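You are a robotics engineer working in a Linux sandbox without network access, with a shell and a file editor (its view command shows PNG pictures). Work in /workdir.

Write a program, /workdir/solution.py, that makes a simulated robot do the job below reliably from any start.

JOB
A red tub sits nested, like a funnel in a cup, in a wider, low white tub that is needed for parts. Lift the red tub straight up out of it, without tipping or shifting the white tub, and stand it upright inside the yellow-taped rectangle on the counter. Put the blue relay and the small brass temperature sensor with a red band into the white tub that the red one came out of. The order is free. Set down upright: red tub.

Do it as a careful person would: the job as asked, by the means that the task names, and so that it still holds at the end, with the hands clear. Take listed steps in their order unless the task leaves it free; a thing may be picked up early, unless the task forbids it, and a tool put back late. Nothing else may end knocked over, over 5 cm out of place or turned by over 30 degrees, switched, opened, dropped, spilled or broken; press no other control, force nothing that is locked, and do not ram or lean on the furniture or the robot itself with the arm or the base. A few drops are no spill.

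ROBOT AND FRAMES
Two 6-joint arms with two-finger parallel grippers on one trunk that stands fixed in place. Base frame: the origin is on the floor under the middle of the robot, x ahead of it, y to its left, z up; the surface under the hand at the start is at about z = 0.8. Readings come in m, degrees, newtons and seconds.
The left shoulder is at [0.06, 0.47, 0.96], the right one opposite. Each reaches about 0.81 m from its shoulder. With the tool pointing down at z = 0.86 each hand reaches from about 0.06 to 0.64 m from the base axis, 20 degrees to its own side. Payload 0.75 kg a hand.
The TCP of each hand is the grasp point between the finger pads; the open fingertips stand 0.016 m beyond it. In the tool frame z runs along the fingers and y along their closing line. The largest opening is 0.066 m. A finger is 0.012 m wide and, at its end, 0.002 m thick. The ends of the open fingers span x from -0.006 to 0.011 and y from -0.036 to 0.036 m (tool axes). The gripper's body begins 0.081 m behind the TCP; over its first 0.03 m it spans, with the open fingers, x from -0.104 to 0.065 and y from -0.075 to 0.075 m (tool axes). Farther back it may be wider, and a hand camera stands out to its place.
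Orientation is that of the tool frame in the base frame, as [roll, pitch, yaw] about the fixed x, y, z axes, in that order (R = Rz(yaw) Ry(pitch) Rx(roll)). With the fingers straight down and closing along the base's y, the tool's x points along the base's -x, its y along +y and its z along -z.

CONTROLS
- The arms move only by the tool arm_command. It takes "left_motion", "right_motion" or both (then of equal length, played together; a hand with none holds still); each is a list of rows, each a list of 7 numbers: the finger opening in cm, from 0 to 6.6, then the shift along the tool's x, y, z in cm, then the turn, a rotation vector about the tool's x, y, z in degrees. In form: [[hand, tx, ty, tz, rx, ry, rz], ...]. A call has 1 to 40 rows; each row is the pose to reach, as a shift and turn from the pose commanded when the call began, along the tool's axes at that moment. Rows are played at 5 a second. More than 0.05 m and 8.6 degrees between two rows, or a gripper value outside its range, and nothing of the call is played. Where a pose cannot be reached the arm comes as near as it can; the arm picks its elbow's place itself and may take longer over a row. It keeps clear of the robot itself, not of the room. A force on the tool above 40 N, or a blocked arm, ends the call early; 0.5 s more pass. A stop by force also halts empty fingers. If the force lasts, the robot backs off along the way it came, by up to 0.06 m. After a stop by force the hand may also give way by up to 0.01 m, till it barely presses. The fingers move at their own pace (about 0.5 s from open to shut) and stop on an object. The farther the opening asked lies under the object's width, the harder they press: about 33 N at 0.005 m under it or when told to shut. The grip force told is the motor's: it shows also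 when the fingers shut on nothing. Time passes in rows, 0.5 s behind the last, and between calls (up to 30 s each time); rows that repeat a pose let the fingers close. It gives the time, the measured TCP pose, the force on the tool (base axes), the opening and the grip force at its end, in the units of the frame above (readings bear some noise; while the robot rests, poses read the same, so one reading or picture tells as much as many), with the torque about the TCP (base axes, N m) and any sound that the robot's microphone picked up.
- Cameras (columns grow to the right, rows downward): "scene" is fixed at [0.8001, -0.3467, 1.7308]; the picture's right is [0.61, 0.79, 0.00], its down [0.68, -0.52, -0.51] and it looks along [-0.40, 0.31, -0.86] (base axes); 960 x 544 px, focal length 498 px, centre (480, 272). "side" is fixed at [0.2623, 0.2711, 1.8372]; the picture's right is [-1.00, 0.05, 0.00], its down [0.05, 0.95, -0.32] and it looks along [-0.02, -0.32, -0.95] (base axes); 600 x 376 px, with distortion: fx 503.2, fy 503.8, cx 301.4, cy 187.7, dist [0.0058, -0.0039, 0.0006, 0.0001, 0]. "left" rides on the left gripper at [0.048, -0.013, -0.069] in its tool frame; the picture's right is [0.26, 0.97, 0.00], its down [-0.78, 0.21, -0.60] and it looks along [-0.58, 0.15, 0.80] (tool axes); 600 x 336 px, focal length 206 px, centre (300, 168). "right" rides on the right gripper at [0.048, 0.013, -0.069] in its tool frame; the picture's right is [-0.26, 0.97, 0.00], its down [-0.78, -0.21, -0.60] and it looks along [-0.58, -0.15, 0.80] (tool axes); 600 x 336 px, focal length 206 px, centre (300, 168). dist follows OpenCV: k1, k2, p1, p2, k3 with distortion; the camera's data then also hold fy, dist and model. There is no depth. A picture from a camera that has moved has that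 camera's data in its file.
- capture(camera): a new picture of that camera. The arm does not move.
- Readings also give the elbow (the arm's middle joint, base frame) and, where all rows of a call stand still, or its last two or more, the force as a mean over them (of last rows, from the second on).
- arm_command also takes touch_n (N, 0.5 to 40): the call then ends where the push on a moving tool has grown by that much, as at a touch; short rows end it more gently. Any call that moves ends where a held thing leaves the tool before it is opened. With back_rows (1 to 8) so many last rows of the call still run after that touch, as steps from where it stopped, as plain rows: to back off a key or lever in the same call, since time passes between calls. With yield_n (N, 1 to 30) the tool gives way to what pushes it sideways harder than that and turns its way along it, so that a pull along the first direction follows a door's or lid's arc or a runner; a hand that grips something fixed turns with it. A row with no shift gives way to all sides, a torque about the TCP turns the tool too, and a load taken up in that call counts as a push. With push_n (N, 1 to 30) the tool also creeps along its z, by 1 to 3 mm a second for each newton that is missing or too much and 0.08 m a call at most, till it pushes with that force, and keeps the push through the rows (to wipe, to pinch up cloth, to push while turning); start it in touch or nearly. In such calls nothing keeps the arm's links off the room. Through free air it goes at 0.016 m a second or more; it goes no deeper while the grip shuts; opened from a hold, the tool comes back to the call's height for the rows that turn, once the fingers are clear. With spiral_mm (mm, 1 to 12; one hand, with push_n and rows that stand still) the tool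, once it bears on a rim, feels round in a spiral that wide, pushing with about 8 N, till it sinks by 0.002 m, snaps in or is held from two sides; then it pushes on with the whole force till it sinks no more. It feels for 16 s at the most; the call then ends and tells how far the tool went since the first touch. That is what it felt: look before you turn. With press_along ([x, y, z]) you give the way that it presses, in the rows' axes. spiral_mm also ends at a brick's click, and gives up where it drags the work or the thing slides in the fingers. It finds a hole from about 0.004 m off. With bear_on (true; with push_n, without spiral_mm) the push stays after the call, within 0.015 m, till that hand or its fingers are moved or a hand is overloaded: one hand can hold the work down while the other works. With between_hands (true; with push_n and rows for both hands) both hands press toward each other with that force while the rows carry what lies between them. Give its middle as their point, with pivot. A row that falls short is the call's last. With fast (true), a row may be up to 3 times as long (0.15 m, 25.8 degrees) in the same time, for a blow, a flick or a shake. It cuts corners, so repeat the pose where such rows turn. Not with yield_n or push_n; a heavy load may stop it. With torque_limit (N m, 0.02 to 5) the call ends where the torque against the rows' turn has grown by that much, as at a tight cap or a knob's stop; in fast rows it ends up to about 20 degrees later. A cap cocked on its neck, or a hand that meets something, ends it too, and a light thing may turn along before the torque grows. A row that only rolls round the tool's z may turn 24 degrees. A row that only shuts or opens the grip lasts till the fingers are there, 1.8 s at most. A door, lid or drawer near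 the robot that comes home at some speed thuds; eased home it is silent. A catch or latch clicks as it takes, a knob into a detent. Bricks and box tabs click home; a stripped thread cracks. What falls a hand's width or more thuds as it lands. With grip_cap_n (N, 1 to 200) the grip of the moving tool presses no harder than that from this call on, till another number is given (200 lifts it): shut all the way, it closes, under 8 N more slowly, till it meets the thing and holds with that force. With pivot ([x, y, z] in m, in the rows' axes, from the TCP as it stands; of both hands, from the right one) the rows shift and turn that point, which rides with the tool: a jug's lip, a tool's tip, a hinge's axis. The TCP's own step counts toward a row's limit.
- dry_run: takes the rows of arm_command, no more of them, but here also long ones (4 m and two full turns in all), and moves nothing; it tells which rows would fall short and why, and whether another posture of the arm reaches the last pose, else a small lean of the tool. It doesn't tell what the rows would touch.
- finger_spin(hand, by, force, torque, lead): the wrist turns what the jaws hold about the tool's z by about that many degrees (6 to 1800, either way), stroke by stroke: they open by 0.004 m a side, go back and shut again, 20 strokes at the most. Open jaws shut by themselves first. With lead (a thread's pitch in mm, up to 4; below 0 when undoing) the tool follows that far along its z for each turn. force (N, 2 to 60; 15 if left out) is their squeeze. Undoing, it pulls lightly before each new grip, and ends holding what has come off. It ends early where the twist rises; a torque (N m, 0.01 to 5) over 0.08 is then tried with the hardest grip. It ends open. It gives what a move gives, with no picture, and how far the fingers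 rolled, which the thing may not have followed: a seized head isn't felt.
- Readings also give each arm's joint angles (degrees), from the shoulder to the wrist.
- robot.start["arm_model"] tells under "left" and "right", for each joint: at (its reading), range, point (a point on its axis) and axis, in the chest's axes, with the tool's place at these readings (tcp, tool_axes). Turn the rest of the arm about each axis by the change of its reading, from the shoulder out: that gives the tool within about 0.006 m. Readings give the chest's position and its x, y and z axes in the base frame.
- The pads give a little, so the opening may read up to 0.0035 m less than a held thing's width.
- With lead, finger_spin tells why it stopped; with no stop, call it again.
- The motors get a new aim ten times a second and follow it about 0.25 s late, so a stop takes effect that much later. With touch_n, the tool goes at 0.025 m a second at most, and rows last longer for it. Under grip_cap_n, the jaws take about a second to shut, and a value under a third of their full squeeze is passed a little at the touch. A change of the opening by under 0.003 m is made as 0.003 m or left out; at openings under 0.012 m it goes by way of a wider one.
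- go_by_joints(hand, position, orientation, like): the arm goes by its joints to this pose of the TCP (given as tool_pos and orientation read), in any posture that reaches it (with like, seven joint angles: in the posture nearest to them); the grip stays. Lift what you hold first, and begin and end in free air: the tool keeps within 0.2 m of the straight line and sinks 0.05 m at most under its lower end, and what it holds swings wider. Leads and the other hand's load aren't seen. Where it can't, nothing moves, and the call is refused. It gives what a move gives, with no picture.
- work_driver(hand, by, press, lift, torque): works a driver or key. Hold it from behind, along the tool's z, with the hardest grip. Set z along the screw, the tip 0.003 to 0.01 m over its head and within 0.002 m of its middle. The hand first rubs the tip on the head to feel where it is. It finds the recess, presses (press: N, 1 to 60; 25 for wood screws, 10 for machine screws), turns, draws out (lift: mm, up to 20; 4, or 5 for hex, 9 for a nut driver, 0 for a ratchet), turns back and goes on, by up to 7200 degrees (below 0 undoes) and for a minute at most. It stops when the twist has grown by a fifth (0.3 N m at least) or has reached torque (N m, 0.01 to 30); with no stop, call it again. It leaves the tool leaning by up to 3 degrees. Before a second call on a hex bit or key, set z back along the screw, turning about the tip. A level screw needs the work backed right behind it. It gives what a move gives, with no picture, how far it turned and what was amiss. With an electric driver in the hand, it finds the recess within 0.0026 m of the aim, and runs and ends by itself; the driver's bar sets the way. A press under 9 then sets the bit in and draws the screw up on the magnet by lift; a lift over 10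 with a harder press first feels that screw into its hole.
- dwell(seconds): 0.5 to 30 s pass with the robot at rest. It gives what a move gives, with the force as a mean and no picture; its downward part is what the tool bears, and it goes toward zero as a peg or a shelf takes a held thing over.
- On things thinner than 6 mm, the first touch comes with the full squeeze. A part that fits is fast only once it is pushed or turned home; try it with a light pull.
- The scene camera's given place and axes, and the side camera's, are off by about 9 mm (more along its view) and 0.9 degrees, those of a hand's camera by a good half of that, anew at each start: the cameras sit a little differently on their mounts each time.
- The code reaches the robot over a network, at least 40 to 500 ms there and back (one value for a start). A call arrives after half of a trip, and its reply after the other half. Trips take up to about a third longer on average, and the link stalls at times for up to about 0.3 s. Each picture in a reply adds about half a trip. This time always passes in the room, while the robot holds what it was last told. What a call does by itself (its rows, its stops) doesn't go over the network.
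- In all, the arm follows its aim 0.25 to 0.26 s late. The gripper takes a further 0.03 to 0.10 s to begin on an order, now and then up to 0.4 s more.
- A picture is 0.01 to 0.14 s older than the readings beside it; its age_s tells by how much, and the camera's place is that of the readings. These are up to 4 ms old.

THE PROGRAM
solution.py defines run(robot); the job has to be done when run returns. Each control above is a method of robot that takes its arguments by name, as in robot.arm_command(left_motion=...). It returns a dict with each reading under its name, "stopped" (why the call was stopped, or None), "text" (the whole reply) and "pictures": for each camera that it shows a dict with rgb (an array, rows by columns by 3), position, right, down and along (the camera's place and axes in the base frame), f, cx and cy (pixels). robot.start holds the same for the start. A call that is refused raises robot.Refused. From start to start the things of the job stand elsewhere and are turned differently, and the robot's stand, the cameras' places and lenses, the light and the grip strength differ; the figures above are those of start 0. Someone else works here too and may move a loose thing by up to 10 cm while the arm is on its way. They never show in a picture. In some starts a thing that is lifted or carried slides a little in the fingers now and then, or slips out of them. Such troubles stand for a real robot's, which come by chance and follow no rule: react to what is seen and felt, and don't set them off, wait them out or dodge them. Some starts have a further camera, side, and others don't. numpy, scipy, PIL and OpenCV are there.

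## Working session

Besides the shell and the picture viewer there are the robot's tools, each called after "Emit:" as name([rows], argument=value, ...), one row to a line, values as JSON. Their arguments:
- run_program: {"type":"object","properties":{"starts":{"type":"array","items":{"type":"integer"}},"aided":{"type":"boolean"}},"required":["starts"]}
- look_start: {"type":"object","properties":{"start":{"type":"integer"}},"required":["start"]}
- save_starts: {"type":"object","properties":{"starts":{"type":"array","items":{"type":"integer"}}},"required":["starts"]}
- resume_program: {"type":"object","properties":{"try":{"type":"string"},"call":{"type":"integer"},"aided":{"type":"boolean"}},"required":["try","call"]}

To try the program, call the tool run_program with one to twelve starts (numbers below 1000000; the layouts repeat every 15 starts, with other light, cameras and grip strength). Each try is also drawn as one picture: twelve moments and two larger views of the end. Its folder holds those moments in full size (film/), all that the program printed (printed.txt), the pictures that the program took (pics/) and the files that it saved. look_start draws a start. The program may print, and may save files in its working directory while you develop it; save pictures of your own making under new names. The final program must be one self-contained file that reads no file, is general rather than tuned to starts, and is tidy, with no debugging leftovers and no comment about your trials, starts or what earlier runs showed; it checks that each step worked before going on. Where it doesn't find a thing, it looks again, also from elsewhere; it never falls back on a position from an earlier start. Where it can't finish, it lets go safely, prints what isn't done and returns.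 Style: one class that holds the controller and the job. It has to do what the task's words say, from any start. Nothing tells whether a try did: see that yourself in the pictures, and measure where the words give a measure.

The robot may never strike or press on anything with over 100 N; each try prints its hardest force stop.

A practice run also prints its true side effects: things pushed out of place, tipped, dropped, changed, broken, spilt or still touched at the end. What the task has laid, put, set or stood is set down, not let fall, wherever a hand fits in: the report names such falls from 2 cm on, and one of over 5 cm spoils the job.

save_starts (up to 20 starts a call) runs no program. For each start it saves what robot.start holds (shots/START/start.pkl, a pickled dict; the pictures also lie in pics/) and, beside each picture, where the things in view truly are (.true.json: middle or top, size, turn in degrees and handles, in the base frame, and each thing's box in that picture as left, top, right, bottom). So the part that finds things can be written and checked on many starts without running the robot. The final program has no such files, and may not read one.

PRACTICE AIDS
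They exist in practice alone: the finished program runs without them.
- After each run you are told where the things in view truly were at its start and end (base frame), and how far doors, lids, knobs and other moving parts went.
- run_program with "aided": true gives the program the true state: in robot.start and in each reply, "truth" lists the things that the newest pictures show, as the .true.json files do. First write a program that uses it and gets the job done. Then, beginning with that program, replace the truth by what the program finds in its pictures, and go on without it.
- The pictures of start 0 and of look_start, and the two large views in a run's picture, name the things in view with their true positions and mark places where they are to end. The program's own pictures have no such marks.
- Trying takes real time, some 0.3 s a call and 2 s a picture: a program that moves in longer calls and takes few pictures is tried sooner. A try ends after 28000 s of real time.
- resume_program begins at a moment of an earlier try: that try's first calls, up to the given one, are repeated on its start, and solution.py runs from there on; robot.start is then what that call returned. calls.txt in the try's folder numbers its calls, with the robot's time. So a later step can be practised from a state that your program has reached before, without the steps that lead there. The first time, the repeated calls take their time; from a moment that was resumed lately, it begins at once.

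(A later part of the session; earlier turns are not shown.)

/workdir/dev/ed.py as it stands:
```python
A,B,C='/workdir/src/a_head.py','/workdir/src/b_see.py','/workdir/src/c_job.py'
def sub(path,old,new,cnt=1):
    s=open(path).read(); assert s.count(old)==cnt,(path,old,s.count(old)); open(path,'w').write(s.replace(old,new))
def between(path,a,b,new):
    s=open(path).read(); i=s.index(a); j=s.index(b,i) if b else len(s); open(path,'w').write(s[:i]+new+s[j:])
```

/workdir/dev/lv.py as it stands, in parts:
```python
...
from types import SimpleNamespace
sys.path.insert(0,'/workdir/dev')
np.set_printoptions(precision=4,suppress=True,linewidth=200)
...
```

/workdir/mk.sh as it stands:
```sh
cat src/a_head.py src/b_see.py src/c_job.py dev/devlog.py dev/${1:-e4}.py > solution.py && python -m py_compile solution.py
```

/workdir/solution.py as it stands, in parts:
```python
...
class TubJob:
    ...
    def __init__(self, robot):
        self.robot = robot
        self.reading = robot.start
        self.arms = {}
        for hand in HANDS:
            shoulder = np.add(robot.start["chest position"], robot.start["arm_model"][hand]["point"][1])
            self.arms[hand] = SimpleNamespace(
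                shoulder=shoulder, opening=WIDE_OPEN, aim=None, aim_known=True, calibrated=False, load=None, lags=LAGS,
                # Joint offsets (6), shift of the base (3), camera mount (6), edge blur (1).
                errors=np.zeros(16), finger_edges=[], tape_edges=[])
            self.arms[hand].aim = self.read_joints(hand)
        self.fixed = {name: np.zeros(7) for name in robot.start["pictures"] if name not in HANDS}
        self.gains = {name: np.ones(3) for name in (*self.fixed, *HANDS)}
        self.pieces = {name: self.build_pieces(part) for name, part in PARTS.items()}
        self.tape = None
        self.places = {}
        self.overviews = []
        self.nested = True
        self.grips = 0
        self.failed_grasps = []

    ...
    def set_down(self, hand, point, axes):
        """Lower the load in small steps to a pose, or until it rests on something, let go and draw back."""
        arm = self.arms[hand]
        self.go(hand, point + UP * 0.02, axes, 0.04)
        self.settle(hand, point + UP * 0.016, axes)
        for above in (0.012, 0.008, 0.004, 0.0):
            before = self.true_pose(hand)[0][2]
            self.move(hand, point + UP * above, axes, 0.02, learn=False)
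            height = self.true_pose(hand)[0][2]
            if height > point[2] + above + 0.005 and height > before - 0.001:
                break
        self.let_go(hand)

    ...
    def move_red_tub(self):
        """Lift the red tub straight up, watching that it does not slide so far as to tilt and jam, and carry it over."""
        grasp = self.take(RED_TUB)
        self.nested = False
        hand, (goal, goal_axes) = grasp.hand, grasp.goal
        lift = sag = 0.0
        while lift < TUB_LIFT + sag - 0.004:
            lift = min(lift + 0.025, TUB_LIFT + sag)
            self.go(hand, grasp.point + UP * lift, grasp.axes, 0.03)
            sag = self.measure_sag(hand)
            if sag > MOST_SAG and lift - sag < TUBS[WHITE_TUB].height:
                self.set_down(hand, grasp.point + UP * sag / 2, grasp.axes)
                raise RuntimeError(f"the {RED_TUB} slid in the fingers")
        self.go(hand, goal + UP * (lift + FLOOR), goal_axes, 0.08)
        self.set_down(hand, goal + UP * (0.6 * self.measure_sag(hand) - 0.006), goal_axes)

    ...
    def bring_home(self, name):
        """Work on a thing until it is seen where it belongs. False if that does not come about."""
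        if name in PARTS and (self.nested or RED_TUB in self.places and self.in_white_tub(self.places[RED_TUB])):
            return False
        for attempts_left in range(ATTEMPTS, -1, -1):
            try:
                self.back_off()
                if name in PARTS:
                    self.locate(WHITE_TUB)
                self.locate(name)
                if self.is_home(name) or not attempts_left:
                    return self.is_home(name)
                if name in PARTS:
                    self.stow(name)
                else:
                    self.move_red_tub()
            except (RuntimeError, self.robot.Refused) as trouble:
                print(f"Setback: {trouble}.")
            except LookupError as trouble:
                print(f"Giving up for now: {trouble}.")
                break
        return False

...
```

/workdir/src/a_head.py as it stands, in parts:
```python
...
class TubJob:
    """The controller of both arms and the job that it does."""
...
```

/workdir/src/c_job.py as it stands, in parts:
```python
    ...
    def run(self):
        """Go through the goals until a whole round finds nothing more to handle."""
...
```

```bash
cd /workdir && python dev/an.py 020; grep -h "GRASP\|FINGERS.* 0.0 " runs/020_*/dev.txt | cut -c1-130
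cat > final.sh <<'E'
(cat src/a_head.py src/b_see.py src/c_job.py; printf '\n\ndef run(robot):\n    TubJob(robot).run()\n') > solution.py && python -m py_compile solution.py
E
sh final.sh; awk 'length>120{print FILENAME": "FNR": "length}' solution.py; python - <<'E'
import ast,re
s=open('/workdir/solution.py').read(); t=ast.parse(s)
names=[n.name for n in ast.walk(t) if isinstance(n,ast.FunctionDef)]+[x.id for n in t.body if isinstance(n,ast.Assign) for x in ast.walk(n.targets[0]) if isinstance(x,ast.Name)]+[a.name for n in t.body if isinstance(n,ast.ImportFrom) for a in n.names]
print('unused',[n for n in names if len(re.findall(r'\b'+n+r'\b',s))<2])
for f in ast.walk(t):
    if isinstance(f,ast.FunctionDef):
        st={n.id for n in ast.walk(f) if isinstance(n,ast.Name) and isinstance(n.ctx,ast.Store)}|{a.arg for a in f.args.args}; ld={n.id for n in ast.walk(f) if isinstance(n,ast.Name) and isinstance(n.ctx,ast.Load)}
        if st-ld-{'_'}: print(f.name,st-ld-{'_'})
E
```

```text
020_start36 white 1mm tilt 0 yaw 0 | red/r@28 slide 1 tilt 2 fall 0 z843 | sen/r@63 SLIP@64 from [355  -3 809] to [ 325  -22  809 -164  120] | sen/r@83 slide 0 tilt 21 fall 12 z813 | rel/r@122 slide 0 tilt 1 fall 0 z813 | rel/r@153 slide 4 tilt 13 fall 4 z817
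020_start37 white 4mm tilt 0 yaw 0 | red/r@28 slide 2 tilt 2 fall 0 z843 | sen/l@79 slide 0 tilt 1 fall 0 z809 | sen/r@107 slide 3 tilt 12 fall 13 z813 | rel/r@144 slide 5 tilt 1 fall 0 z813 | rel/r@168 slide 0 tilt 9 fall 3 z817
[23 66s] GRASP red tub right [ 0.425  -0.1516  0.873 ] [45. -0.  0.] 0.024 0.0
[28 74s] FINGERS right 0.0 0.0036
[60 132s] GRASP temperature sensor right [0.3564 0.0169 0.819 ] [32. -0.  0.] 0.0615 6.1
[63 137s] FINGERS right 0.0 0.0428
[80 180s] GRASP temperature sensor right [ 0.3232 -0.0024  0.819 ] [106.  -0.   0.] 0.037000000000000005 0.06
[83 185s] FINGERS right 0.0 0.0196
[120 258s] GRASP blue relay right [ 0.2264 -0.0836  0.831 ] [ 7. -0.  0.] 0.0525 6.13
[122 262s] FINGERS right 0.0 0.0356
[148 323s] GRASP blue relay right [ 0.2917 -0.0805  0.831 ] [98. -0.  0.] 0.044 0.08
[153 331s] FINGERS right 0.0 0.0268
[23 69s] GRASP red tub right [ 0.4396 -0.1211  0.873 ] [46. -0.  0.] 0.024 0.01
[28 78s] FINGERS right 0.0 0.0038
[76 182s] GRASP temperature sensor left [0.4087 0.1193 0.819 ] [-118.   -0.    0.] 0.0615 6.76
[79 187s] FINGERS left 0.0 0.043
[105 258s] GRASP temperature sensor right [ 0.3466 -0.0055  0.8191] [ 2.  4. -0.] 0.037000000000000005 0.09
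[107 262s] FINGERS right 0.0 0.0197
[139 328s] GRASP blue relay right [0.397  0.0502 0.8309] [50. 16. -0.] 0.0525 6.57
[144 336s] FINGERS right 0.0 0.0358
[166 401s] GRASP blue relay right [ 0.3459 -0.0084  0.831 ] [97. -0.  0.] 0.044 0.08
[168 405s] FINGERS right 0.0 0.0269
solution.py: 1038: 121
unused ['__init__']
set_down {'arm'}
```

```bash
cd /workdir && cat > /tmp/p.py <<'E'
import sys; sys.path.insert(0,'/workdir/dev')
from ed import *
sub(C,'''let go and draw back."""
        arm = self.arms[hand]
''','''let go and draw back."""
''')
sub(C,'"""Lift the red tub straight up, watching that it does not slide so far as to tilt and jam, and carry it over."""','"""Lift the red tub straight up, watching that it does not slide so far as to jam, and carry it over."""')
sub(C,'except (RuntimeError, self.robot.Refused) as trouble','except self.troubles as trouble',3)
sub(A,'''        self.reading = robot.start
''','''        self.reading = robot.start
        self.troubles = (RuntimeError, ValueError, cv2.error, robot.Refused)
''')
E
python /tmp/p.py && sh final.sh && awk 'length>120{print FNR": "length}' solution.py; grep -n "open(\|pickle\|truth\|print(" solution.py; tail -5 solution.py; wc -l solution.py; cp solution.py /workdir/final_v1.py
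```

```text
1126:                print(f"Setback: {trouble}.")
1128:                print(f"Giving up for now: {trouble}.")
1141:                print(f"Setback: {trouble}.")
1154:            print(f"Cannot go on: {trouble}.")
1157:            print(f"Not done: the {name} is not seen {GOALS[name]}.")
1159:            print("Done.")
            print("Done.")


def run(robot):
    TubJob(robot).run()
1163 solution.py
```

Emit:
run_program(starts=[200,201,202,203,204,205,206,207,208,209])

```text
start 200: the program ran to its end; ended at 416 s after 174 calls; force stops 0; side effects: none; picture: runs/021_start200/film.png
truly, at the start (base frame, m): tub of nuts middle [0.4, -0.1, 0.846], turned -90.0 degrees; packing area top [0.545, -0.26, 0.8], turned -90.0 degrees; relay middle [0.317, -0.074, 0.813], turned 144.0 degrees; plastic tub middle [0.4, -0.1, 0.833], turned -90.0 degrees; temperature sensor middle [0.397, 0.166, 0.809], turned 99.0 degrees; control module M 52 middle [0.535, 0.05, 0.813], turned -84.0 degrees; cable lug middle [0.522, 0.229, 0.815], turned 172.0 degrees; cable lug middle [0.518, 0.239, 0.807], turned 96.0 degrees; relay middle [0.595, -0.093, 0.813], turned -70.0 degrees; cable lug middle [0.51, 0.254, 0.811], turned -95.0 degrees; cable lug middle [0.512, 0.26, 0.808], turned -27.0 degrees; cable lug middle [0.529, 0.236, 0.807], turned 95.0 degrees; cable lug middle [0.539, 0.229, 0.811], turned 127.0 degrees; cable lug middle [0.516, 0.252, 0.804], turned -139.0 degrees; cable lug middle [0.525, 0.283, 0.812], turned 69.0 degrees; cable lug middle [0.546, 0.233, 0.804], turned -63.0 degrees
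truly, at the end (base frame, m): tub of nuts middle [0.546, -0.261, 0.843], turned -116.0 degrees; packing area top [0.545, -0.26, 0.8], turned -90.0 degrees; relay middle [0.388, -0.105, 0.817], turned -73.0 degrees; plastic tub middle [0.401, -0.1, 0.834], turned -90.0 degrees; temperature sensor middle [0.423, -0.113, 0.813], turned 152.0 degrees; right catch middle [0.225, 0.614, 0.83], turned to 110.0 degrees (shut 0.0, open 110.0); organiser lid middle [0.452, 0.687, 0.884], turned to 147.0 degrees (shut 0.0, open 140.0); right catch middle [0.548, 0.392, 0.844], turned to 0.0 degrees (shut 0.0, open 110.0); open organiser middle [0.31, 0.688, 0.821], turned -90.0 degrees; goods-in pad middle [0.545, -0.47, 0.804], turned 180.0 degrees; organiser lid middle [0.612, 0.477, 0.845], turned to -0.0 degrees (shut 0.0, open 140.0); cable lug middle [0.525, 0.283, 0.812], turned 69.0 degrees; cable lug middle [0.512, 0.26, 0.808], turned -27.0 degrees; cable lug middle [0.51, 0.254, 0.811], turned -95.0 degrees; cable lug middle [0.536, 0.267, 0.807], turned -44.0 degrees; spare organiser middle [0.613, 0.477, 0.821], turned -82.0 degrees
truly, parts that move: right catch turns from 0 (shut) to 110 (open) degrees: 110 at the start, 110 to 110 on the way, 110 at the end; organiser lid turns from 0 (shut) to 140 (open) degrees: 147 at the start, 147 to 147 on the way, 147 at the end; right catch turns from 0 (shut) to 110 (open) degrees: 0 at the start, 0 to 0 on the way, 0 at the end; organiser lid turns from 0 (shut) to 140 (open) degrees: -0 at the start, -0 to -0 on the way, -0 at the end; mailer tab turns from 0 (shut) to 150 (open) degrees: 0 at the start, 0 to 0 on the way, 0 at the end; mailer tuck flap turns from -17 (shut) to 90 (open) degrees: 0.5 at the start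, 0.5 to 0.5 on the way, 0.5 at the end; organiser lid turns from 0 (shut) to 140 (open) degrees: 147 at the start, 147 to 147 on the way, 147 at the end; mailer lid turns from 0 (shut) to 125 (open) degrees: -0 at the start, -0 to -0 on the way, -0 at the end
Done.

start 201: the program ran to its end; ended at 311 s after 136 calls; force stops 0; side effects: none; picture: runs/021_start201/film.png
truly, at the start (base frame, m): tub of nuts middle [0.4, -0.15, 0.846], turned -90.0 degrees; packing area top [0.545, -0.31, 0.8], turned -90.0 degrees; relay middle [0.223, -0.103, 0.813], turned 6.0 degrees; plastic tub middle [0.4, -0.15, 0.833], turned -90.0 degrees; temperature sensor middle [0.356, -0.004, 0.809], turned 32.0 degrees; control module M 52 middle [0.535, 0.0, 0.813], turned -84.0 degrees; cable lug middle [0.522, 0.179, 0.815], turned 172.0 degrees; cable lug middle [0.518, 0.189, 0.807], turned 96.0 degrees; cable lug middle [0.51, 0.204, 0.811], turned -95.0 degrees; cable lug middle [0.512, 0.21, 0.808], turned -27.0 degrees; cable lug middle [0.529, 0.186, 0.807], turned 95.0 degrees; cable lug middle [0.539, 0.179, 0.811], turned 127.0 degrees; cable lug middle [0.516, 0.202, 0.804], turned -139.0 degrees; cable lug middle [0.525, 0.233, 0.812], turned 69.0 degrees; cable lug middle [0.546, 0.183, 0.804], turned -63.0 degrees; cable lug middle [0.536, 0.217, 0.807], turned -44.0 degrees
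truly, at the end (base frame, m): tub of nuts middle [0.544, -0.309, 0.843], turned -112.0 degrees; packing area top [0.545, -0.31, 0.8], turned -90.0 degrees; relay middle [0.395, -0.136, 0.817], turned 35.0 degrees; plastic tub middle [0.399, -0.15, 0.834], turned -90.0 degrees; temperature sensor middle [0.417, -0.157, 0.813], turned -46.0 degrees; right catch middle [0.225, 0.564, 0.83], turned to 110.0 degrees (shut 0.0, open 110.0); organiser lid middle [0.452, 0.637, 0.884], turned to 147.0 degrees (shut 0.0, open 140.0); open organiser middle [0.31, 0.638, 0.821], turned -90.0 degrees; left catch middle [0.527, 0.491, 0.844], turned to 0.0 degrees (shut 0.0, open 110.0); right catch middle [0.548, 0.342, 0.844], turned to 0.0 degrees (shut 0.0, open 110.0); goods-in pad middle [0.545, -0.52, 0.804], turned 180.0 degrees; organiser lid middle [0.612, 0.427, 0.845], turned to -0.0 degrees (shut 0.0, open 140.0); spare organiser middle [0.613, 0.427, 0.821], turned -82.0 degrees; cable lug middle [0.525, 0.233, 0.812], turned 69.0 degrees; cable lug middle [0.512, 0.21, 0.808], turned -27.0 degrees; cable lug middle [0.51, 0.204, 0.811], turned -95.0 degrees
truly, parts that move: organiser lid turns from 0 (shut) to 140 (open) degrees: 147 at the start, 147 to 147 on the way, 147 at the end; left catch turns from 0 (shut) to 110 (open) degrees: 0 at the start, 0 to 0 on the way, 0 at the end; right catch turns from 0 (shut) to 110 (open) degrees: 0 at the start, 0 to 110 on the way, 110 at the end; organiser lid turns from 0 (shut) to 140 (open) degrees: -0 at the start, -0 to -0 on the way, -0 at the end; right catch turns from 0 (shut) to 110 (open) degrees: 110 at the start, 110 to 110 on the way, 110 at the end; right catch turns from 0 (shut) to 110 (open) degrees: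 0 at the start, 0 to 0 on the way, 0 at the end; mailer tuck flap turns from -17 (shut) to 90 (open) degrees: 0.5 at the start, 0.5 to 0.5 on the way, 0.5 at the end; mailer tab turns from 0 (shut) to 150 (open) degrees: 0 at the start, 0 to 0 on the way, 0 at the end
Done.

start 202: the program ran to its end; ended at 771 s after 316 calls; force stops 0; side effects: none; picture: runs/021_start202/film.png
truly, at the start (base frame, m): tub of nuts middle [0.4, -0.1, 0.846], turned -90.0 degrees; packing area top [0.545, -0.26, 0.8], turned -90.0 degrees; relay middle [0.388, 0.052, 0.813], turned -129.0 degrees; plastic tub middle [0.4, -0.1, 0.833], turned -90.0 degrees; temperature sensor middle [0.398, 0.123, 0.809], turned 62.0 degrees; control module M 52 middle [0.535, 0.05, 0.813], turned -84.0 degrees; cable lug middle [0.522, 0.229, 0.815], turned 172.0 degrees; cable lug middle [0.518, 0.239, 0.807], turned 96.0 degrees; cable lug middle [0.51, 0.254, 0.811], turned -95.0 degrees; cable lug middle [0.512, 0.26, 0.808], turned -27.0 degrees; cable lug middle [0.529, 0.236, 0.807], turned 95.0 degrees; cable lug middle [0.539, 0.229, 0.811], turned 127.0 degrees; cable lug middle [0.516, 0.252, 0.804], turned -139.0 degrees; cable lug middle [0.525, 0.283, 0.812], turned 69.0 degrees; cable lug middle [0.536, 0.267, 0.807], turned -44.0 degrees; cable lug middle [0.565, 0.242, 0.81], turned 57.0 degrees
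truly, at the end (base frame, m): tub of nuts middle [0.545, -0.26, 0.843], turned -108.0 degrees; packing area top [0.545, -0.26, 0.8], turned -90.0 degrees; relay middle [0.392, -0.09, 0.817], turned -42.0 degrees; plastic tub middle [0.399, -0.1, 0.834], turned -91.0 degrees; temperature sensor middle [0.411, -0.108, 0.813], turned 139.0 degrees; right catch middle [0.225, 0.614, 0.83], turned to 110.0 degrees (shut 0.0, open 110.0); left catch middle [0.527, 0.541, 0.844], turned to 0.0 degrees (shut 0.0, open 110.0); organiser lid middle [0.452, 0.687, 0.884], turned to 147.0 degrees (shut 0.0, open 140.0); right catch middle [0.548, 0.392, 0.844], turned to 0.0 degrees (shut 0.0, open 110.0); open organiser middle [0.31, 0.688, 0.821], turned -90.0 degrees; goods-in pad middle [0.545, -0.47, 0.804], turned 180.0 degrees; organiser lid middle [0.612, 0.477, 0.845], turned to -0.0 degrees (shut 0.0, open 140.0); cable lug middle [0.525, 0.283, 0.812], turned 69.0 degrees; cable lug middle [0.512, 0.26, 0.808], turned -27.0 degrees; cable lug middle [0.51, 0.254, 0.811], turned -95.0 degrees; spare organiser middle [0.613, 0.477, 0.821], turned -82.0 degrees
truly, parts that move: right catch turns from 0 (shut) to 110 (open) degrees: 110 at the start, 110 to 110 on the way, 110 at the end; left catch turns from 0 (shut) to 110 (open) degrees: 0 at the start, 0 to 0 on the way, 0 at the end; organiser lid turns from 0 (shut) to 140 (open) degrees: 147 at the start, 147 to 147 on the way, 147 at the end; right catch turns from 0 (shut) to 110 (open) degrees: 0 at the start, 0 to 0 on the way, 0 at the end; organiser lid turns from 0 (shut) to 140 (open) degrees: -0 at the start, -0 to -0 on the way, -0 at the end; mailer tab turns from 0 (shut) to 150 (open) degrees: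 0 at the start, 0 to 0 on the way, 0 at the end; mailer tuck flap turns from -17 (shut) to 90 (open) degrees: 0.5 at the start, 0.5 to 0.5 on the way, 0.5 at the end; organiser lid turns from 0 (shut) to 140 (open) degrees: 147 at the start, 147 to 147 on the way, 147 at the end
Setback: the temperature sensor slipped out of the right hand.
Setback: the fingers did not get round the temperature sensor.
Setback: the fingers did not get round the temperature sensor.
Setback: the fingers did not get round the blue relay.
Done.

start 203: the program ran to its end; ended at 446 s after 173 calls; force stops 0; side effects: none; picture: runs/021_start203/film.png
truly, at the start (base frame, m): tub of nuts middle [0.45, -0.1, 0.846], turned -90.0 degrees; packing area top [0.595, -0.26, 0.8], turned -90.0 degrees; relay middle [0.301, 0.008, 0.813], turned -69.0 degrees; plastic tub middle [0.45, -0.1, 0.833], turned -90.0 degrees; temperature sensor middle [0.481, 0.116, 0.809], turned -164.0 degrees; control module M 52 middle [0.585, 0.05, 0.813], turned -84.0 degrees; cable lug middle [0.572, 0.228, 0.815], turned 172.0 degrees; cable lug middle [0.568, 0.239, 0.807], turned 96.0 degrees; cable lug middle [0.56, 0.254, 0.811], turned -95.0 degrees; cable lug middle [0.562, 0.26, 0.808], turned -27.0 degrees; cable lug middle [0.579, 0.236, 0.807], turned 95.0 degrees; cable lug middle [0.589, 0.229, 0.811], turned 127.0 degrees; cable lug middle [0.575, 0.283, 0.812], turned 69.0 degrees; cable lug middle [0.586, 0.267, 0.807], turned -44.0 degrees; cable lug middle [0.615, 0.242, 0.81], turned 57.0 degrees; cable lug middle [0.606, 0.229, 0.807], turned 173.0 degrees
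truly, at the end (base frame, m): tub of nuts middle [0.596, -0.264, 0.843], turned -112.0 degrees; packing area top [0.595, -0.26, 0.8], turned -90.0 degrees; relay middle [0.441, -0.101, 0.817], turned -18.0 degrees; plastic tub middle [0.451, -0.1, 0.834], turned -91.0 degrees; temperature sensor middle [0.464, -0.115, 0.813], turned 144.0 degrees; right catch middle [0.275, 0.614, 0.83], turned to 110.0 degrees (shut 0.0, open 110.0); open organiser middle [0.36, 0.688, 0.821], turned -90.0 degrees; organiser lid middle [0.502, 0.687, 0.884], turned to 147.0 degrees (shut 0.0, open 140.0); left catch middle [0.577, 0.541, 0.844], turned to 0.0 degrees (shut 0.0, open 110.0); right catch middle [0.598, 0.392, 0.844], turned to 0.0 degrees (shut 0.0, open 110.0); goods-in pad middle [0.595, -0.47, 0.804], turned 180.0 degrees; cable lug middle [0.575, 0.283, 0.812], turned 69.0 degrees; cable lug middle [0.562, 0.26, 0.808], turned -27.0 degrees; organiser lid middle [0.662, 0.477, 0.845], turned to -0.0 degrees (shut 0.0, open 140.0); cable lug middle [0.56, 0.254, 0.811], turned -95.0 degrees; cable lug middle [0.586, 0.267, 0.807], turned -44.0 degrees
truly, parts that move: right catch turns from 0 (shut) to 110 (open) degrees: 110 at the start, 110 to 110 on the way, 110 at the end; organiser lid turns from 0 (shut) to 140 (open) degrees: 147 at the start, 147 to 147 on the way, 147 at the end; left catch turns from 0 (shut) to 110 (open) degrees: 0 at the start, 0 to 0 on the way, 0 at the end; right catch turns from 0 (shut) to 110 (open) degrees: 0 at the start, 0 to 0 on the way, 0 at the end; organiser lid turns from 0 (shut) to 140 (open) degrees: -0 at the start, -0 to -0 on the way, -0 at the end; mailer tab turns from 0 (shut) to 150 (open) degrees: 0 at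 the start, 0 to 0 on the way, 0 at the end; mailer tuck flap turns from -17 (shut) to 90 (open) degrees: 0.5 at the start, 0.5 to 0.5 on the way, 0.5 at the end; organiser lid turns from 0 (shut) to 140 (open) degrees: 147 at the start, 147 to 147 on the way, 147 at the end
Done.

start 204: the program ran to its end; ended at 448 s after 183 calls; force stops 0; side effects: none; picture: runs/021_start204/film.png
truly, at the start (base frame, m): tub of nuts middle [0.45, -0.1, 0.846], turned -90.0 degrees; packing area top [0.595, -0.26, 0.8], turned -90.0 degrees; relay middle [0.342, 0.099, 0.813], turned 7.0 degrees; plastic tub middle [0.45, -0.1, 0.833], turned -90.0 degrees; temperature sensor middle [0.501, 0.032, 0.809], turned -175.0 degrees; control module M 52 middle [0.585, 0.05, 0.813], turned -84.0 degrees; cable lug middle [0.572, 0.228, 0.815], turned 172.0 degrees; cable lug middle [0.568, 0.239, 0.807], turned 96.0 degrees; cable lug middle [0.56, 0.254, 0.811], turned -95.0 degrees; cable lug middle [0.562, 0.26, 0.808], turned -27.0 degrees; relay middle [0.645, -0.093, 0.813], turned -70.0 degrees; cable lug middle [0.579, 0.236, 0.807], turned 95.0 degrees
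truly, at the end (base frame, m): tub of nuts middle [0.596, -0.259, 0.843], turned -112.0 degrees; packing area top [0.595, -0.26, 0.8], turned -90.0 degrees; relay middle [0.442, -0.094, 0.817], turned 134.0 degrees; plastic tub middle [0.449, -0.1, 0.834], turned -90.0 degrees; temperature sensor middle [0.463, -0.111, 0.813], turned 124.0 degrees; right catch middle [0.275, 0.614, 0.83], turned to 110.0 degrees (shut 0.0, open 110.0); open organiser middle [0.36, 0.688, 0.821], turned -90.0 degrees; organiser lid middle [0.502, 0.687, 0.884], turned to 147.0 degrees (shut 0.0, open 140.0); left catch middle [0.577, 0.541, 0.844], turned to 0.0 degrees (shut 0.0, open 110.0); right catch middle [0.598, 0.392, 0.844], turned to 0.0 degrees (shut 0.0, open 110.0); goods-in pad middle [0.595, -0.47, 0.804], turned 180.0 degrees; left catch middle [0.276, 0.764, 0.83], turned to 110.0 degrees (shut 0.0, open 110.0); organiser lid middle [0.662, 0.477, 0.845], turned to -0.0 degrees (shut 0.0, open 140.0); cable lug middle [0.575, 0.283, 0.812], turned 69.0 degrees; cable lug middle [0.562, 0.26, 0.808], turned -27.0 degrees; cable lug middle [0.56, 0.254, 0.811], turned -95.0 degrees
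truly, parts that move: right catch turns from 0 (shut) to 110 (open) degrees: 110 at the start, 110 to 110 on the way, 110 at the end; organiser lid turns from 0 (shut) to 140 (open) degrees: 147 at the start, 147 to 147 on the way, 147 at the end; left catch turns from 0 (shut) to 110 (open) degrees: 0 at the start, 0 to 0 on the way, 0 at the end; right catch turns from 0 (shut) to 110 (open) degrees: 0 at the start, 0 to 0 on the way, 0 at the end; left catch turns from 0 (shut) to 110 (open) degrees: 110 at the start, 110 to 110 on the way, 110 at the end; organiser lid turns from 0 (shut) to 140 (open) degrees: -0 at the start, -0 to -0 on the way, -0 at the end; mailer tab turns from 0 (shut) to 150 (open) degrees: 0 at the start, 0 to 0 on the way, 0 at the end; mailer tuck flap turns from -17 (shut) to 90 (open) degrees: 0.5 at the start, 0.5 to 0.5 on the way, 0.5 at the end
Done.

start 205: the program ran to its end; ended at 465 s after 200 calls; force stops 0; side effects: none; picture: runs/021_start205/film.png
truly, at the start (base frame, m): tub of nuts middle [0.4, -0.1, 0.846], turned -90.0 degrees; packing area top [0.545, -0.26, 0.8], turned -90.0 degrees; relay middle [0.245, 0.023, 0.813], turned -85.0 degrees; plastic tub middle [0.4, -0.1, 0.833], turned -90.0 degrees; temperature sensor middle [0.28, 0.119, 0.809], turned 142.0 degrees; relay middle [0.595, -0.093, 0.813], turned -70.0 degrees; control module M 52 middle [0.535, 0.05, 0.813], turned -84.0 degrees; goods-in pad middle [0.545, -0.47, 0.804], turned 180.0 degrees; cable lug middle [0.522, 0.229, 0.815], turned 172.0 degrees; weighing tub middle [0.69, -0.2, 0.843], turned -90.0 degrees; cable lug middle [0.518, 0.239, 0.807], turned 96.0 degrees; cable lug middle [0.529, 0.236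, 0.807], turned 95.0 degrees; cable lug middle [0.51, 0.254, 0.811], turned -95.0 degrees; cable lug middle [0.511, 0.26, 0.808], turned -27.0 degrees; cable lug middle [0.539, 0.229, 0.811], turned 127.0 degrees; cable lug middle [0.525, 0.283, 0.812], turned 69.0 degrees
truly, at the end (base frame, m): tub of nuts middle [0.545, -0.26, 0.843], turned -111.0 degrees; packing area top [0.545, -0.26, 0.8], turned -90.0 degrees; relay middle [0.389, -0.089, 0.817], turned -137.0 degrees; plastic tub middle [0.398, -0.1, 0.834], turned -89.0 degrees; temperature sensor middle [0.407, -0.114, 0.813], turned -57.0 degrees; right catch middle [0.224, 0.614, 0.83], turned to 110.0 degrees (shut 0.0, open 110.0); organiser lid middle [0.452, 0.687, 0.884], turned to 147.0 degrees (shut 0.0, open 140.0); left catch middle [0.527, 0.541, 0.844], turned to 0.0 degrees (shut 0.0, open 110.0); open organiser middle [0.31, 0.688, 0.821], turned -90.0 degrees; right catch middle [0.548, 0.392, 0.844], turned to 0.0 degrees (shut 0.0, open 110.0); goods-in pad middle [0.545, -0.47, 0.804], turned 180.0 degrees; organiser lid middle [0.612, 0.477, 0.845], turned to -0.0 degrees (shut 0.0, open 140.0); cable lug middle [0.525, 0.283, 0.812], turned 69.0 degrees; spare organiser middle [0.613, 0.477, 0.821], turned -82.0 degrees; cable lug middle [0.511, 0.26, 0.808], turned -27.0 degrees; cable lug middle [0.51, 0.254, 0.811], turned -95.0 degrees
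truly, parts that move: right catch turns from 0 (shut) to 110 (open) degrees: 110 at the start, 110 to 110 on the way, 110 at the end; left catch turns from 0 (shut) to 110 (open) degrees: 0 at the start, 0 to 0 on the way, 0 at the end; organiser lid turns from 0 (shut) to 140 (open) degrees: 147 at the start, 147 to 147 on the way, 147 at the end; right catch turns from 0 (shut) to 110 (open) degrees: 0 at the start, 0 to 0 on the way, 0 at the end; organiser lid turns from 0 (shut) to 140 (open) degrees: -0 at the start, -0 to -0 on the way, -0 at the end; left catch turns from 0 (shut) to 110 (open) degrees: 110 at the start, 110 to 110 on the way, 110 at the end; left catch turns from 0 (shut) to 110 (open) degrees: 0 at the start, 0 to 0 on the way, 0 at the end; mailer tab turns from 0 (shut) to 150 (open) degrees: 0 at the start, 0 to 0 on the way, 0 at the end
Setback: the temperature sensor slipped out of the right hand.
Done.

start 206: the program ran to its end; ended at 296 s after 126 calls; force stops 0; side effects: none; picture: runs/021_start206/film.png
truly, at the start (base frame, m): tub of nuts middle [0.45, -0.15, 0.846], turned -90.0 degrees; packing area top [0.595, -0.31, 0.8], turned -90.0 degrees; relay middle [0.358, -0.108, 0.813], turned 78.0 degrees; plastic tub middle [0.45, -0.15, 0.833], turned -90.0 degrees; temperature sensor middle [0.336, 0.053, 0.809], turned -160.0 degrees; control module M 52 middle [0.585, 0.0, 0.813], turned -84.0 degrees; cable lug middle [0.572, 0.179, 0.815], turned 172.0 degrees; cable lug middle [0.568, 0.189, 0.807], turned 96.0 degrees; cable lug middle [0.56, 0.204, 0.811], turned -95.0 degrees; cable lug middle [0.561, 0.21, 0.808], turned -27.0 degrees; cable lug middle [0.579, 0.186, 0.807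], turned 95.0 degrees; cable lug middle [0.589, 0.179, 0.811], turned 127.0 degrees; cable lug middle [0.566, 0.202, 0.804], turned -139.0 degrees; cable lug middle [0.575, 0.233, 0.812], turned 69.0 degrees; cable lug middle [0.586, 0.217, 0.807], turned -44.0 degrees; cable lug middle [0.615, 0.193, 0.81], turned 58.0 degrees
truly, at the end (base frame, m): tub of nuts middle [0.596, -0.308, 0.843], turned -112.0 degrees; packing area top [0.595, -0.31, 0.8], turned -90.0 degrees; relay middle [0.439, -0.148, 0.817], turned 130.0 degrees; plastic tub middle [0.448, -0.151, 0.834], turned -90.0 degrees; temperature sensor middle [0.46, -0.169, 0.813], turned 128.0 degrees; right catch middle [0.274, 0.564, 0.83], turned to 110.0 degrees (shut 0.0, open 110.0); open organiser middle [0.36, 0.638, 0.821], turned -90.0 degrees; organiser lid middle [0.502, 0.637, 0.884], turned to 147.0 degrees (shut 0.0, open 140.0); left catch middle [0.577, 0.491, 0.844], turned to 0.0 degrees (shut 0.0, open 110.0); right catch middle [0.598, 0.342, 0.844], turned to 0.0 degrees (shut 0.0, open 110.0); goods-in pad middle [0.595, -0.52, 0.804], turned 180.0 degrees; organiser lid middle [0.662, 0.427, 0.845], turned to -0.0 degrees (shut 0.0, open 140.0); spare organiser middle [0.663, 0.427, 0.821], turned -82.0 degrees; cable lug middle [0.575, 0.233, 0.812], turned 69.0 degrees; cable lug middle [0.561, 0.21, 0.808], turned -27.0 degrees; cable lug middle [0.56, 0.204, 0.811], turned -95.0 degrees
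truly, parts that move: right catch turns from 0 (shut) to 110 (open) degrees: 110 at the start, 110 to 110 on the way, 110 at the end; organiser lid turns from 0 (shut) to 140 (open) degrees: 147 at the start, 147 to 147 on the way, 147 at the end; left catch turns from 0 (shut) to 110 (open) degrees: 0 at the start, 0 to 0 on the way, 0 at the end; right catch turns from 0 (shut) to 110 (open) degrees: 0 at the start, 0 to 0 on the way, 0 at the end; organiser lid turns from 0 (shut) to 140 (open) degrees: -0 at the start, -0 to -0 on the way, -0 at the end; mailer tab turns from 0 (shut) to 150 (open) degrees: 0 at the start, 0 to 0 on the way, 0 at the end; mailer tuck flap turns from -17 (shut) to 90 (open) degrees: 0.5 at the start, 0.5 to 0.5 on the way, 0.5 at the end; organiser lid turns from 0 (shut) to 140 (open) degrees: 147 at the start, 147 to 147 on the way, 147 at the end
Done.

start 207: the program ran to its end; ended at 508 s after 186 calls; force stops 0; side effects: none; picture: runs/021_start207/film.png
truly, at the start (base frame, m): tub of nuts middle [0.4, -0.1, 0.846], turned -90.0 degrees; packing area top [0.545, -0.26, 0.8], turned -90.0 degrees; relay middle [0.341, 0.043, 0.813], turned -112.0 degrees; plastic tub middle [0.4, -0.1, 0.833], turned -90.0 degrees; temperature sensor middle [0.372, 0.109, 0.809], turned 64.0 degrees; control module M 52 middle [0.535, 0.05, 0.813], turned -84.0 degrees; cable lug middle [0.522, 0.229, 0.815], turned 172.0 degrees; cable lug middle [0.518, 0.239, 0.807], turned 96.0 degrees; cable lug middle [0.51, 0.254, 0.811], turned -95.0 degrees; cable lug middle [0.512, 0.26, 0.808], turned -27.0 degrees; cable lug middle [0.529, 0.236, 0.807], turned 95.0 degrees; cable lug middle [0.539, 0.229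, 0.811], turned 127.0 degrees; cable lug middle [0.516, 0.252, 0.804], turned -139.0 degrees; cable lug middle [0.525, 0.283, 0.812], turned 69.0 degrees; cable lug middle [0.546, 0.233, 0.804], turned -63.0 degrees; cable lug middle [0.536, 0.267, 0.807], turned -44.0 degrees
truly, at the end (base frame, m): tub of nuts middle [0.544, -0.259, 0.843], turned -112.0 degrees; packing area top [0.545, -0.26, 0.8], turned -90.0 degrees; relay middle [0.398, -0.087, 0.817], turned 113.0 degrees; plastic tub middle [0.401, -0.102, 0.834], turned -89.0 degrees; temperature sensor middle [0.414, -0.109, 0.813], turned 87.0 degrees; right catch middle [0.225, 0.614, 0.83], turned to 110.0 degrees (shut 0.0, open 110.0); left catch middle [0.527, 0.541, 0.844], turned to 0.0 degrees (shut 0.0, open 110.0); organiser lid middle [0.452, 0.687, 0.884], turned to 147.0 degrees (shut 0.0, open 140.0); right catch middle [0.548, 0.392, 0.844], turned to 0.0 degrees (shut 0.0, open 110.0); open organiser middle [0.31, 0.688, 0.821], turned -90.0 degrees; goods-in pad middle [0.545, -0.47, 0.804], turned 180.0 degrees; organiser lid middle [0.612, 0.477, 0.845], turned to -0.0 degrees (shut 0.0, open 140.0); cable lug middle [0.525, 0.283, 0.812], turned 69.0 degrees; cable lug middle [0.512, 0.26, 0.808], turned -27.0 degrees; cable lug middle [0.51, 0.254, 0.811], turned -95.0 degrees; spare organiser middle [0.613, 0.477, 0.821], turned -82.0 degrees
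truly, parts that move: right catch turns from 0 (shut) to 110 (open) degrees: 110 at the start, 110 to 110 on the way, 110 at the end; left catch turns from 0 (shut) to 110 (open) degrees: 0 at the start, 0 to 0 on the way, 0 at the end; organiser lid turns from 0 (shut) to 140 (open) degrees: 147 at the start, 147 to 147 on the way, 147 at the end; right catch turns from 0 (shut) to 110 (open) degrees: 0 at the start, 0 to 0 on the way, 0 at the end; organiser lid turns from 0 (shut) to 140 (open) degrees: -0 at the start, -0 to -0 on the way, -0 at the end; left catch turns from 0 (shut) to 110 (open) degrees: 110 at the start, 110 to 110 on the way, 110 at the end; left catch turns from 0 (shut) to 110 (open) degrees: 0 at the start, 0 to 0 on the way, 0 at the end; mailer tab turns from 0 (shut) to 150 (open) degrees: 0 at the start, 0 to 0 on the way, 0 at the end
Setback: the fingers did not get round the blue relay.
Done.

start 208: the program ran to its end; ended at 351 s after 137 calls; force stops 0; side effects: none; picture: runs/021_start208/film.png
truly, at the start (base frame, m): tub of nuts middle [0.45, -0.1, 0.846], turned -90.0 degrees; packing area top [0.595, -0.26, 0.8], turned -90.0 degrees; relay middle [0.293, 0.051, 0.813], turned -65.0 degrees; plastic tub middle [0.45, -0.1, 0.833], turned -90.0 degrees; temperature sensor middle [0.325, 0.102, 0.809], turned -77.0 degrees; cable lug middle [0.572, 0.228, 0.815], turned 172.0 degrees; cable lug middle [0.568, 0.239, 0.807], turned 96.0 degrees; control module M 52 middle [0.585, 0.05, 0.813], turned -84.0 degrees; cable lug middle [0.56, 0.254, 0.811], turned -95.0 degrees; cable lug middle [0.562, 0.26, 0.808], turned -27.0 degrees; cable lug middle [0.579, 0.236, 0.807], turned 95.0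 degrees; cable lug middle [0.566, 0.252, 0.804], turned -139.0 degrees; cable lug middle [0.589, 0.229, 0.811], turned 127.0 degrees; cable lug middle [0.575, 0.283, 0.812], turned 69.0 degrees; cable lug middle [0.596, 0.233, 0.804], turned -63.0 degrees; cable lug middle [0.586, 0.267, 0.807], turned -44.0 degrees
truly, at the end (base frame, m): tub of nuts middle [0.598, -0.259, 0.843], turned -115.0 degrees; packing area top [0.595, -0.26, 0.8], turned -90.0 degrees; relay middle [0.44, -0.088, 0.817], turned -50.0 degrees; plastic tub middle [0.45, -0.1, 0.834], turned -90.0 degrees; temperature sensor middle [0.457, -0.109, 0.813], turned -44.0 degrees; right catch middle [0.275, 0.614, 0.83], turned to 110.0 degrees (shut 0.0, open 110.0); open organiser middle [0.36, 0.688, 0.821], turned -90.0 degrees; organiser lid middle [0.502, 0.687, 0.884], turned to 147.0 degrees (shut 0.0, open 140.0); left catch middle [0.577, 0.541, 0.844], turned to 0.0 degrees (shut 0.0, open 110.0); right catch middle [0.598, 0.392, 0.844], turned to 0.0 degrees (shut 0.0, open 110.0); goods-in pad middle [0.595, -0.47, 0.804], turned 180.0 degrees; organiser lid middle [0.662, 0.477, 0.845], turned to -0.0 degrees (shut 0.0, open 140.0); cable lug middle [0.575, 0.283, 0.812], turned 69.0 degrees; cable lug middle [0.562, 0.26, 0.808], turned -27.0 degrees; cable lug middle [0.56, 0.254, 0.811], turned -95.0 degrees; cable lug middle [0.586, 0.267, 0.807], turned -44.0 degrees
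truly, parts that move: right catch turns from 0 (shut) to 110 (open) degrees: 110 at the start, 110 to 110 on the way, 110 at the end; organiser lid turns from 0 (shut) to 140 (open) degrees: 147 at the start, 147 to 147 on the way, 147 at the end; left catch turns from 0 (shut) to 110 (open) degrees: 0 at the start, 0 to 0 on the way, 0 at the end; right catch turns from 0 (shut) to 110 (open) degrees: 0 at the start, 0 to 0 on the way, 0 at the end; organiser lid turns from 0 (shut) to 140 (open) degrees: -0 at the start, -0 to -0 on the way, -0 at the end; mailer tab turns from 0 (shut) to 150 (open) degrees: 0 at the start, 0 to 0 on the way, 0 at the end; mailer tuck flap turns from -17 (shut) to 90 (open) degrees: 0.5 at the start, 0.5 to 0.5 on the way, 0.5 at the end; organiser lid turns from 0 (shut) to 140 (open) degrees: 147 at the start, 147 to 147 on the way, 147 at the end
Done.

start 209: the program ran to its end; ended at 421 s after 176 calls; force stops 0; side effects: none; picture: runs/021_start209/film.png
truly, at the start (base frame, m): tub of nuts middle [0.5, -0.15, 0.846], turned -90.0 degrees; packing area top [0.645, -0.31, 0.8], turned -90.0 degrees; relay middle [0.42, -0.094, 0.813], turned -87.0 degrees; plastic tub middle [0.5, -0.15, 0.833], turned -90.0 degrees; temperature sensor middle [0.539, 0.026, 0.809], turned -51.0 degrees; goods-in pad middle [0.645, -0.52, 0.804], turned 180.0 degrees; control module M 52 middle [0.635, 0.0, 0.813], turned -84.0 degrees; cable lug middle [0.611, 0.21, 0.808], turned -27.0 degrees; cable lug middle [0.61, 0.204, 0.811], turned -95.0 degrees; cable lug middle [0.618, 0.189, 0.807], turned 96.0 degrees; cable lug middle [0.622, 0.179, 0.815], turned 172.0 degrees; relay middle [0.695,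 -0.143, 0.813], turned -70.0 degrees; cable lug middle [0.625, 0.233, 0.812], turned 69.0 degrees; cable lug middle [0.639, 0.179, 0.811], turned 127.0 degrees
truly, at the end (base frame, m): tub of nuts middle [0.621, -0.338, 0.843], turned -111.0 degrees; packing area top [0.645, -0.31, 0.8], turned -90.0 degrees; relay middle [0.493, -0.137, 0.817], turned -61.0 degrees; plastic tub middle [0.501, -0.151, 0.834], turned -90.0 degrees; temperature sensor middle [0.509, -0.158, 0.813], turned -52.0 degrees; open organiser middle [0.41, 0.638, 0.821], turned -90.0 degrees; organiser lid middle [0.552, 0.637, 0.884], turned to 147.0 degrees (shut 0.0, open 140.0); left catch middle [0.627, 0.491, 0.844], turned to 0.0 degrees (shut 0.0, open 110.0); right catch middle [0.648, 0.342, 0.844], turned to 0.0 degrees (shut 0.0, open 110.0); goods-in pad middle [0.645, -0.52, 0.804], turned 180.0 degrees
truly, parts that move: right catch turns from 0 (shut) to 110 (open) degrees: 110 at the start, 110 to 110 on the way, 110 at the end; left catch turns from 0 (shut) to 110 (open) degrees: 110 at the start, 110 to 110 on the way, 110 at the end; organiser lid turns from 0 (shut) to 140 (open) degrees: 147 at the start, 147 to 147 on the way, 147 at the end; left catch turns from 0 (shut) to 110 (open) degrees: 0 at the start, 0 to 0 on the way, 0 at the end; right catch turns from 0 (shut) to 110 (open) degrees: 0 at the start, 0 to 0 on the way, 0 at the end; organiser lid turns from 0 (shut) to 140 (open) degrees: -0 at the start, -0 to -0 on the way, -0 at the end; organiser lid turns from 0 (shut) to 140 (open) degrees: 147 at the start, 147 to 147 on the way, 147 at the end; mailer tuck flap turns from -17 (shut) to 90 (open) degrees: 0.5 at the start, 0.5 to 0.5 on the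 way, 0.5 at the end
Done.
```

```bash
cd /workdir && ls runs/021_start202 | head; sed -n 150,156p runs/021_start202/calls.txt | cut -c1-250; sh mk.sh e4
```

```text
calls.txt
film
film.png
pics
printed.txt
solution.py
150 380.0 s arm_command
151 380.1 s capture
152 388.1 s arm_command
153 393.4 s arm_command
154 393.5 s capture
155 406.5 s arm_command
156 408.4 s arm_command
```

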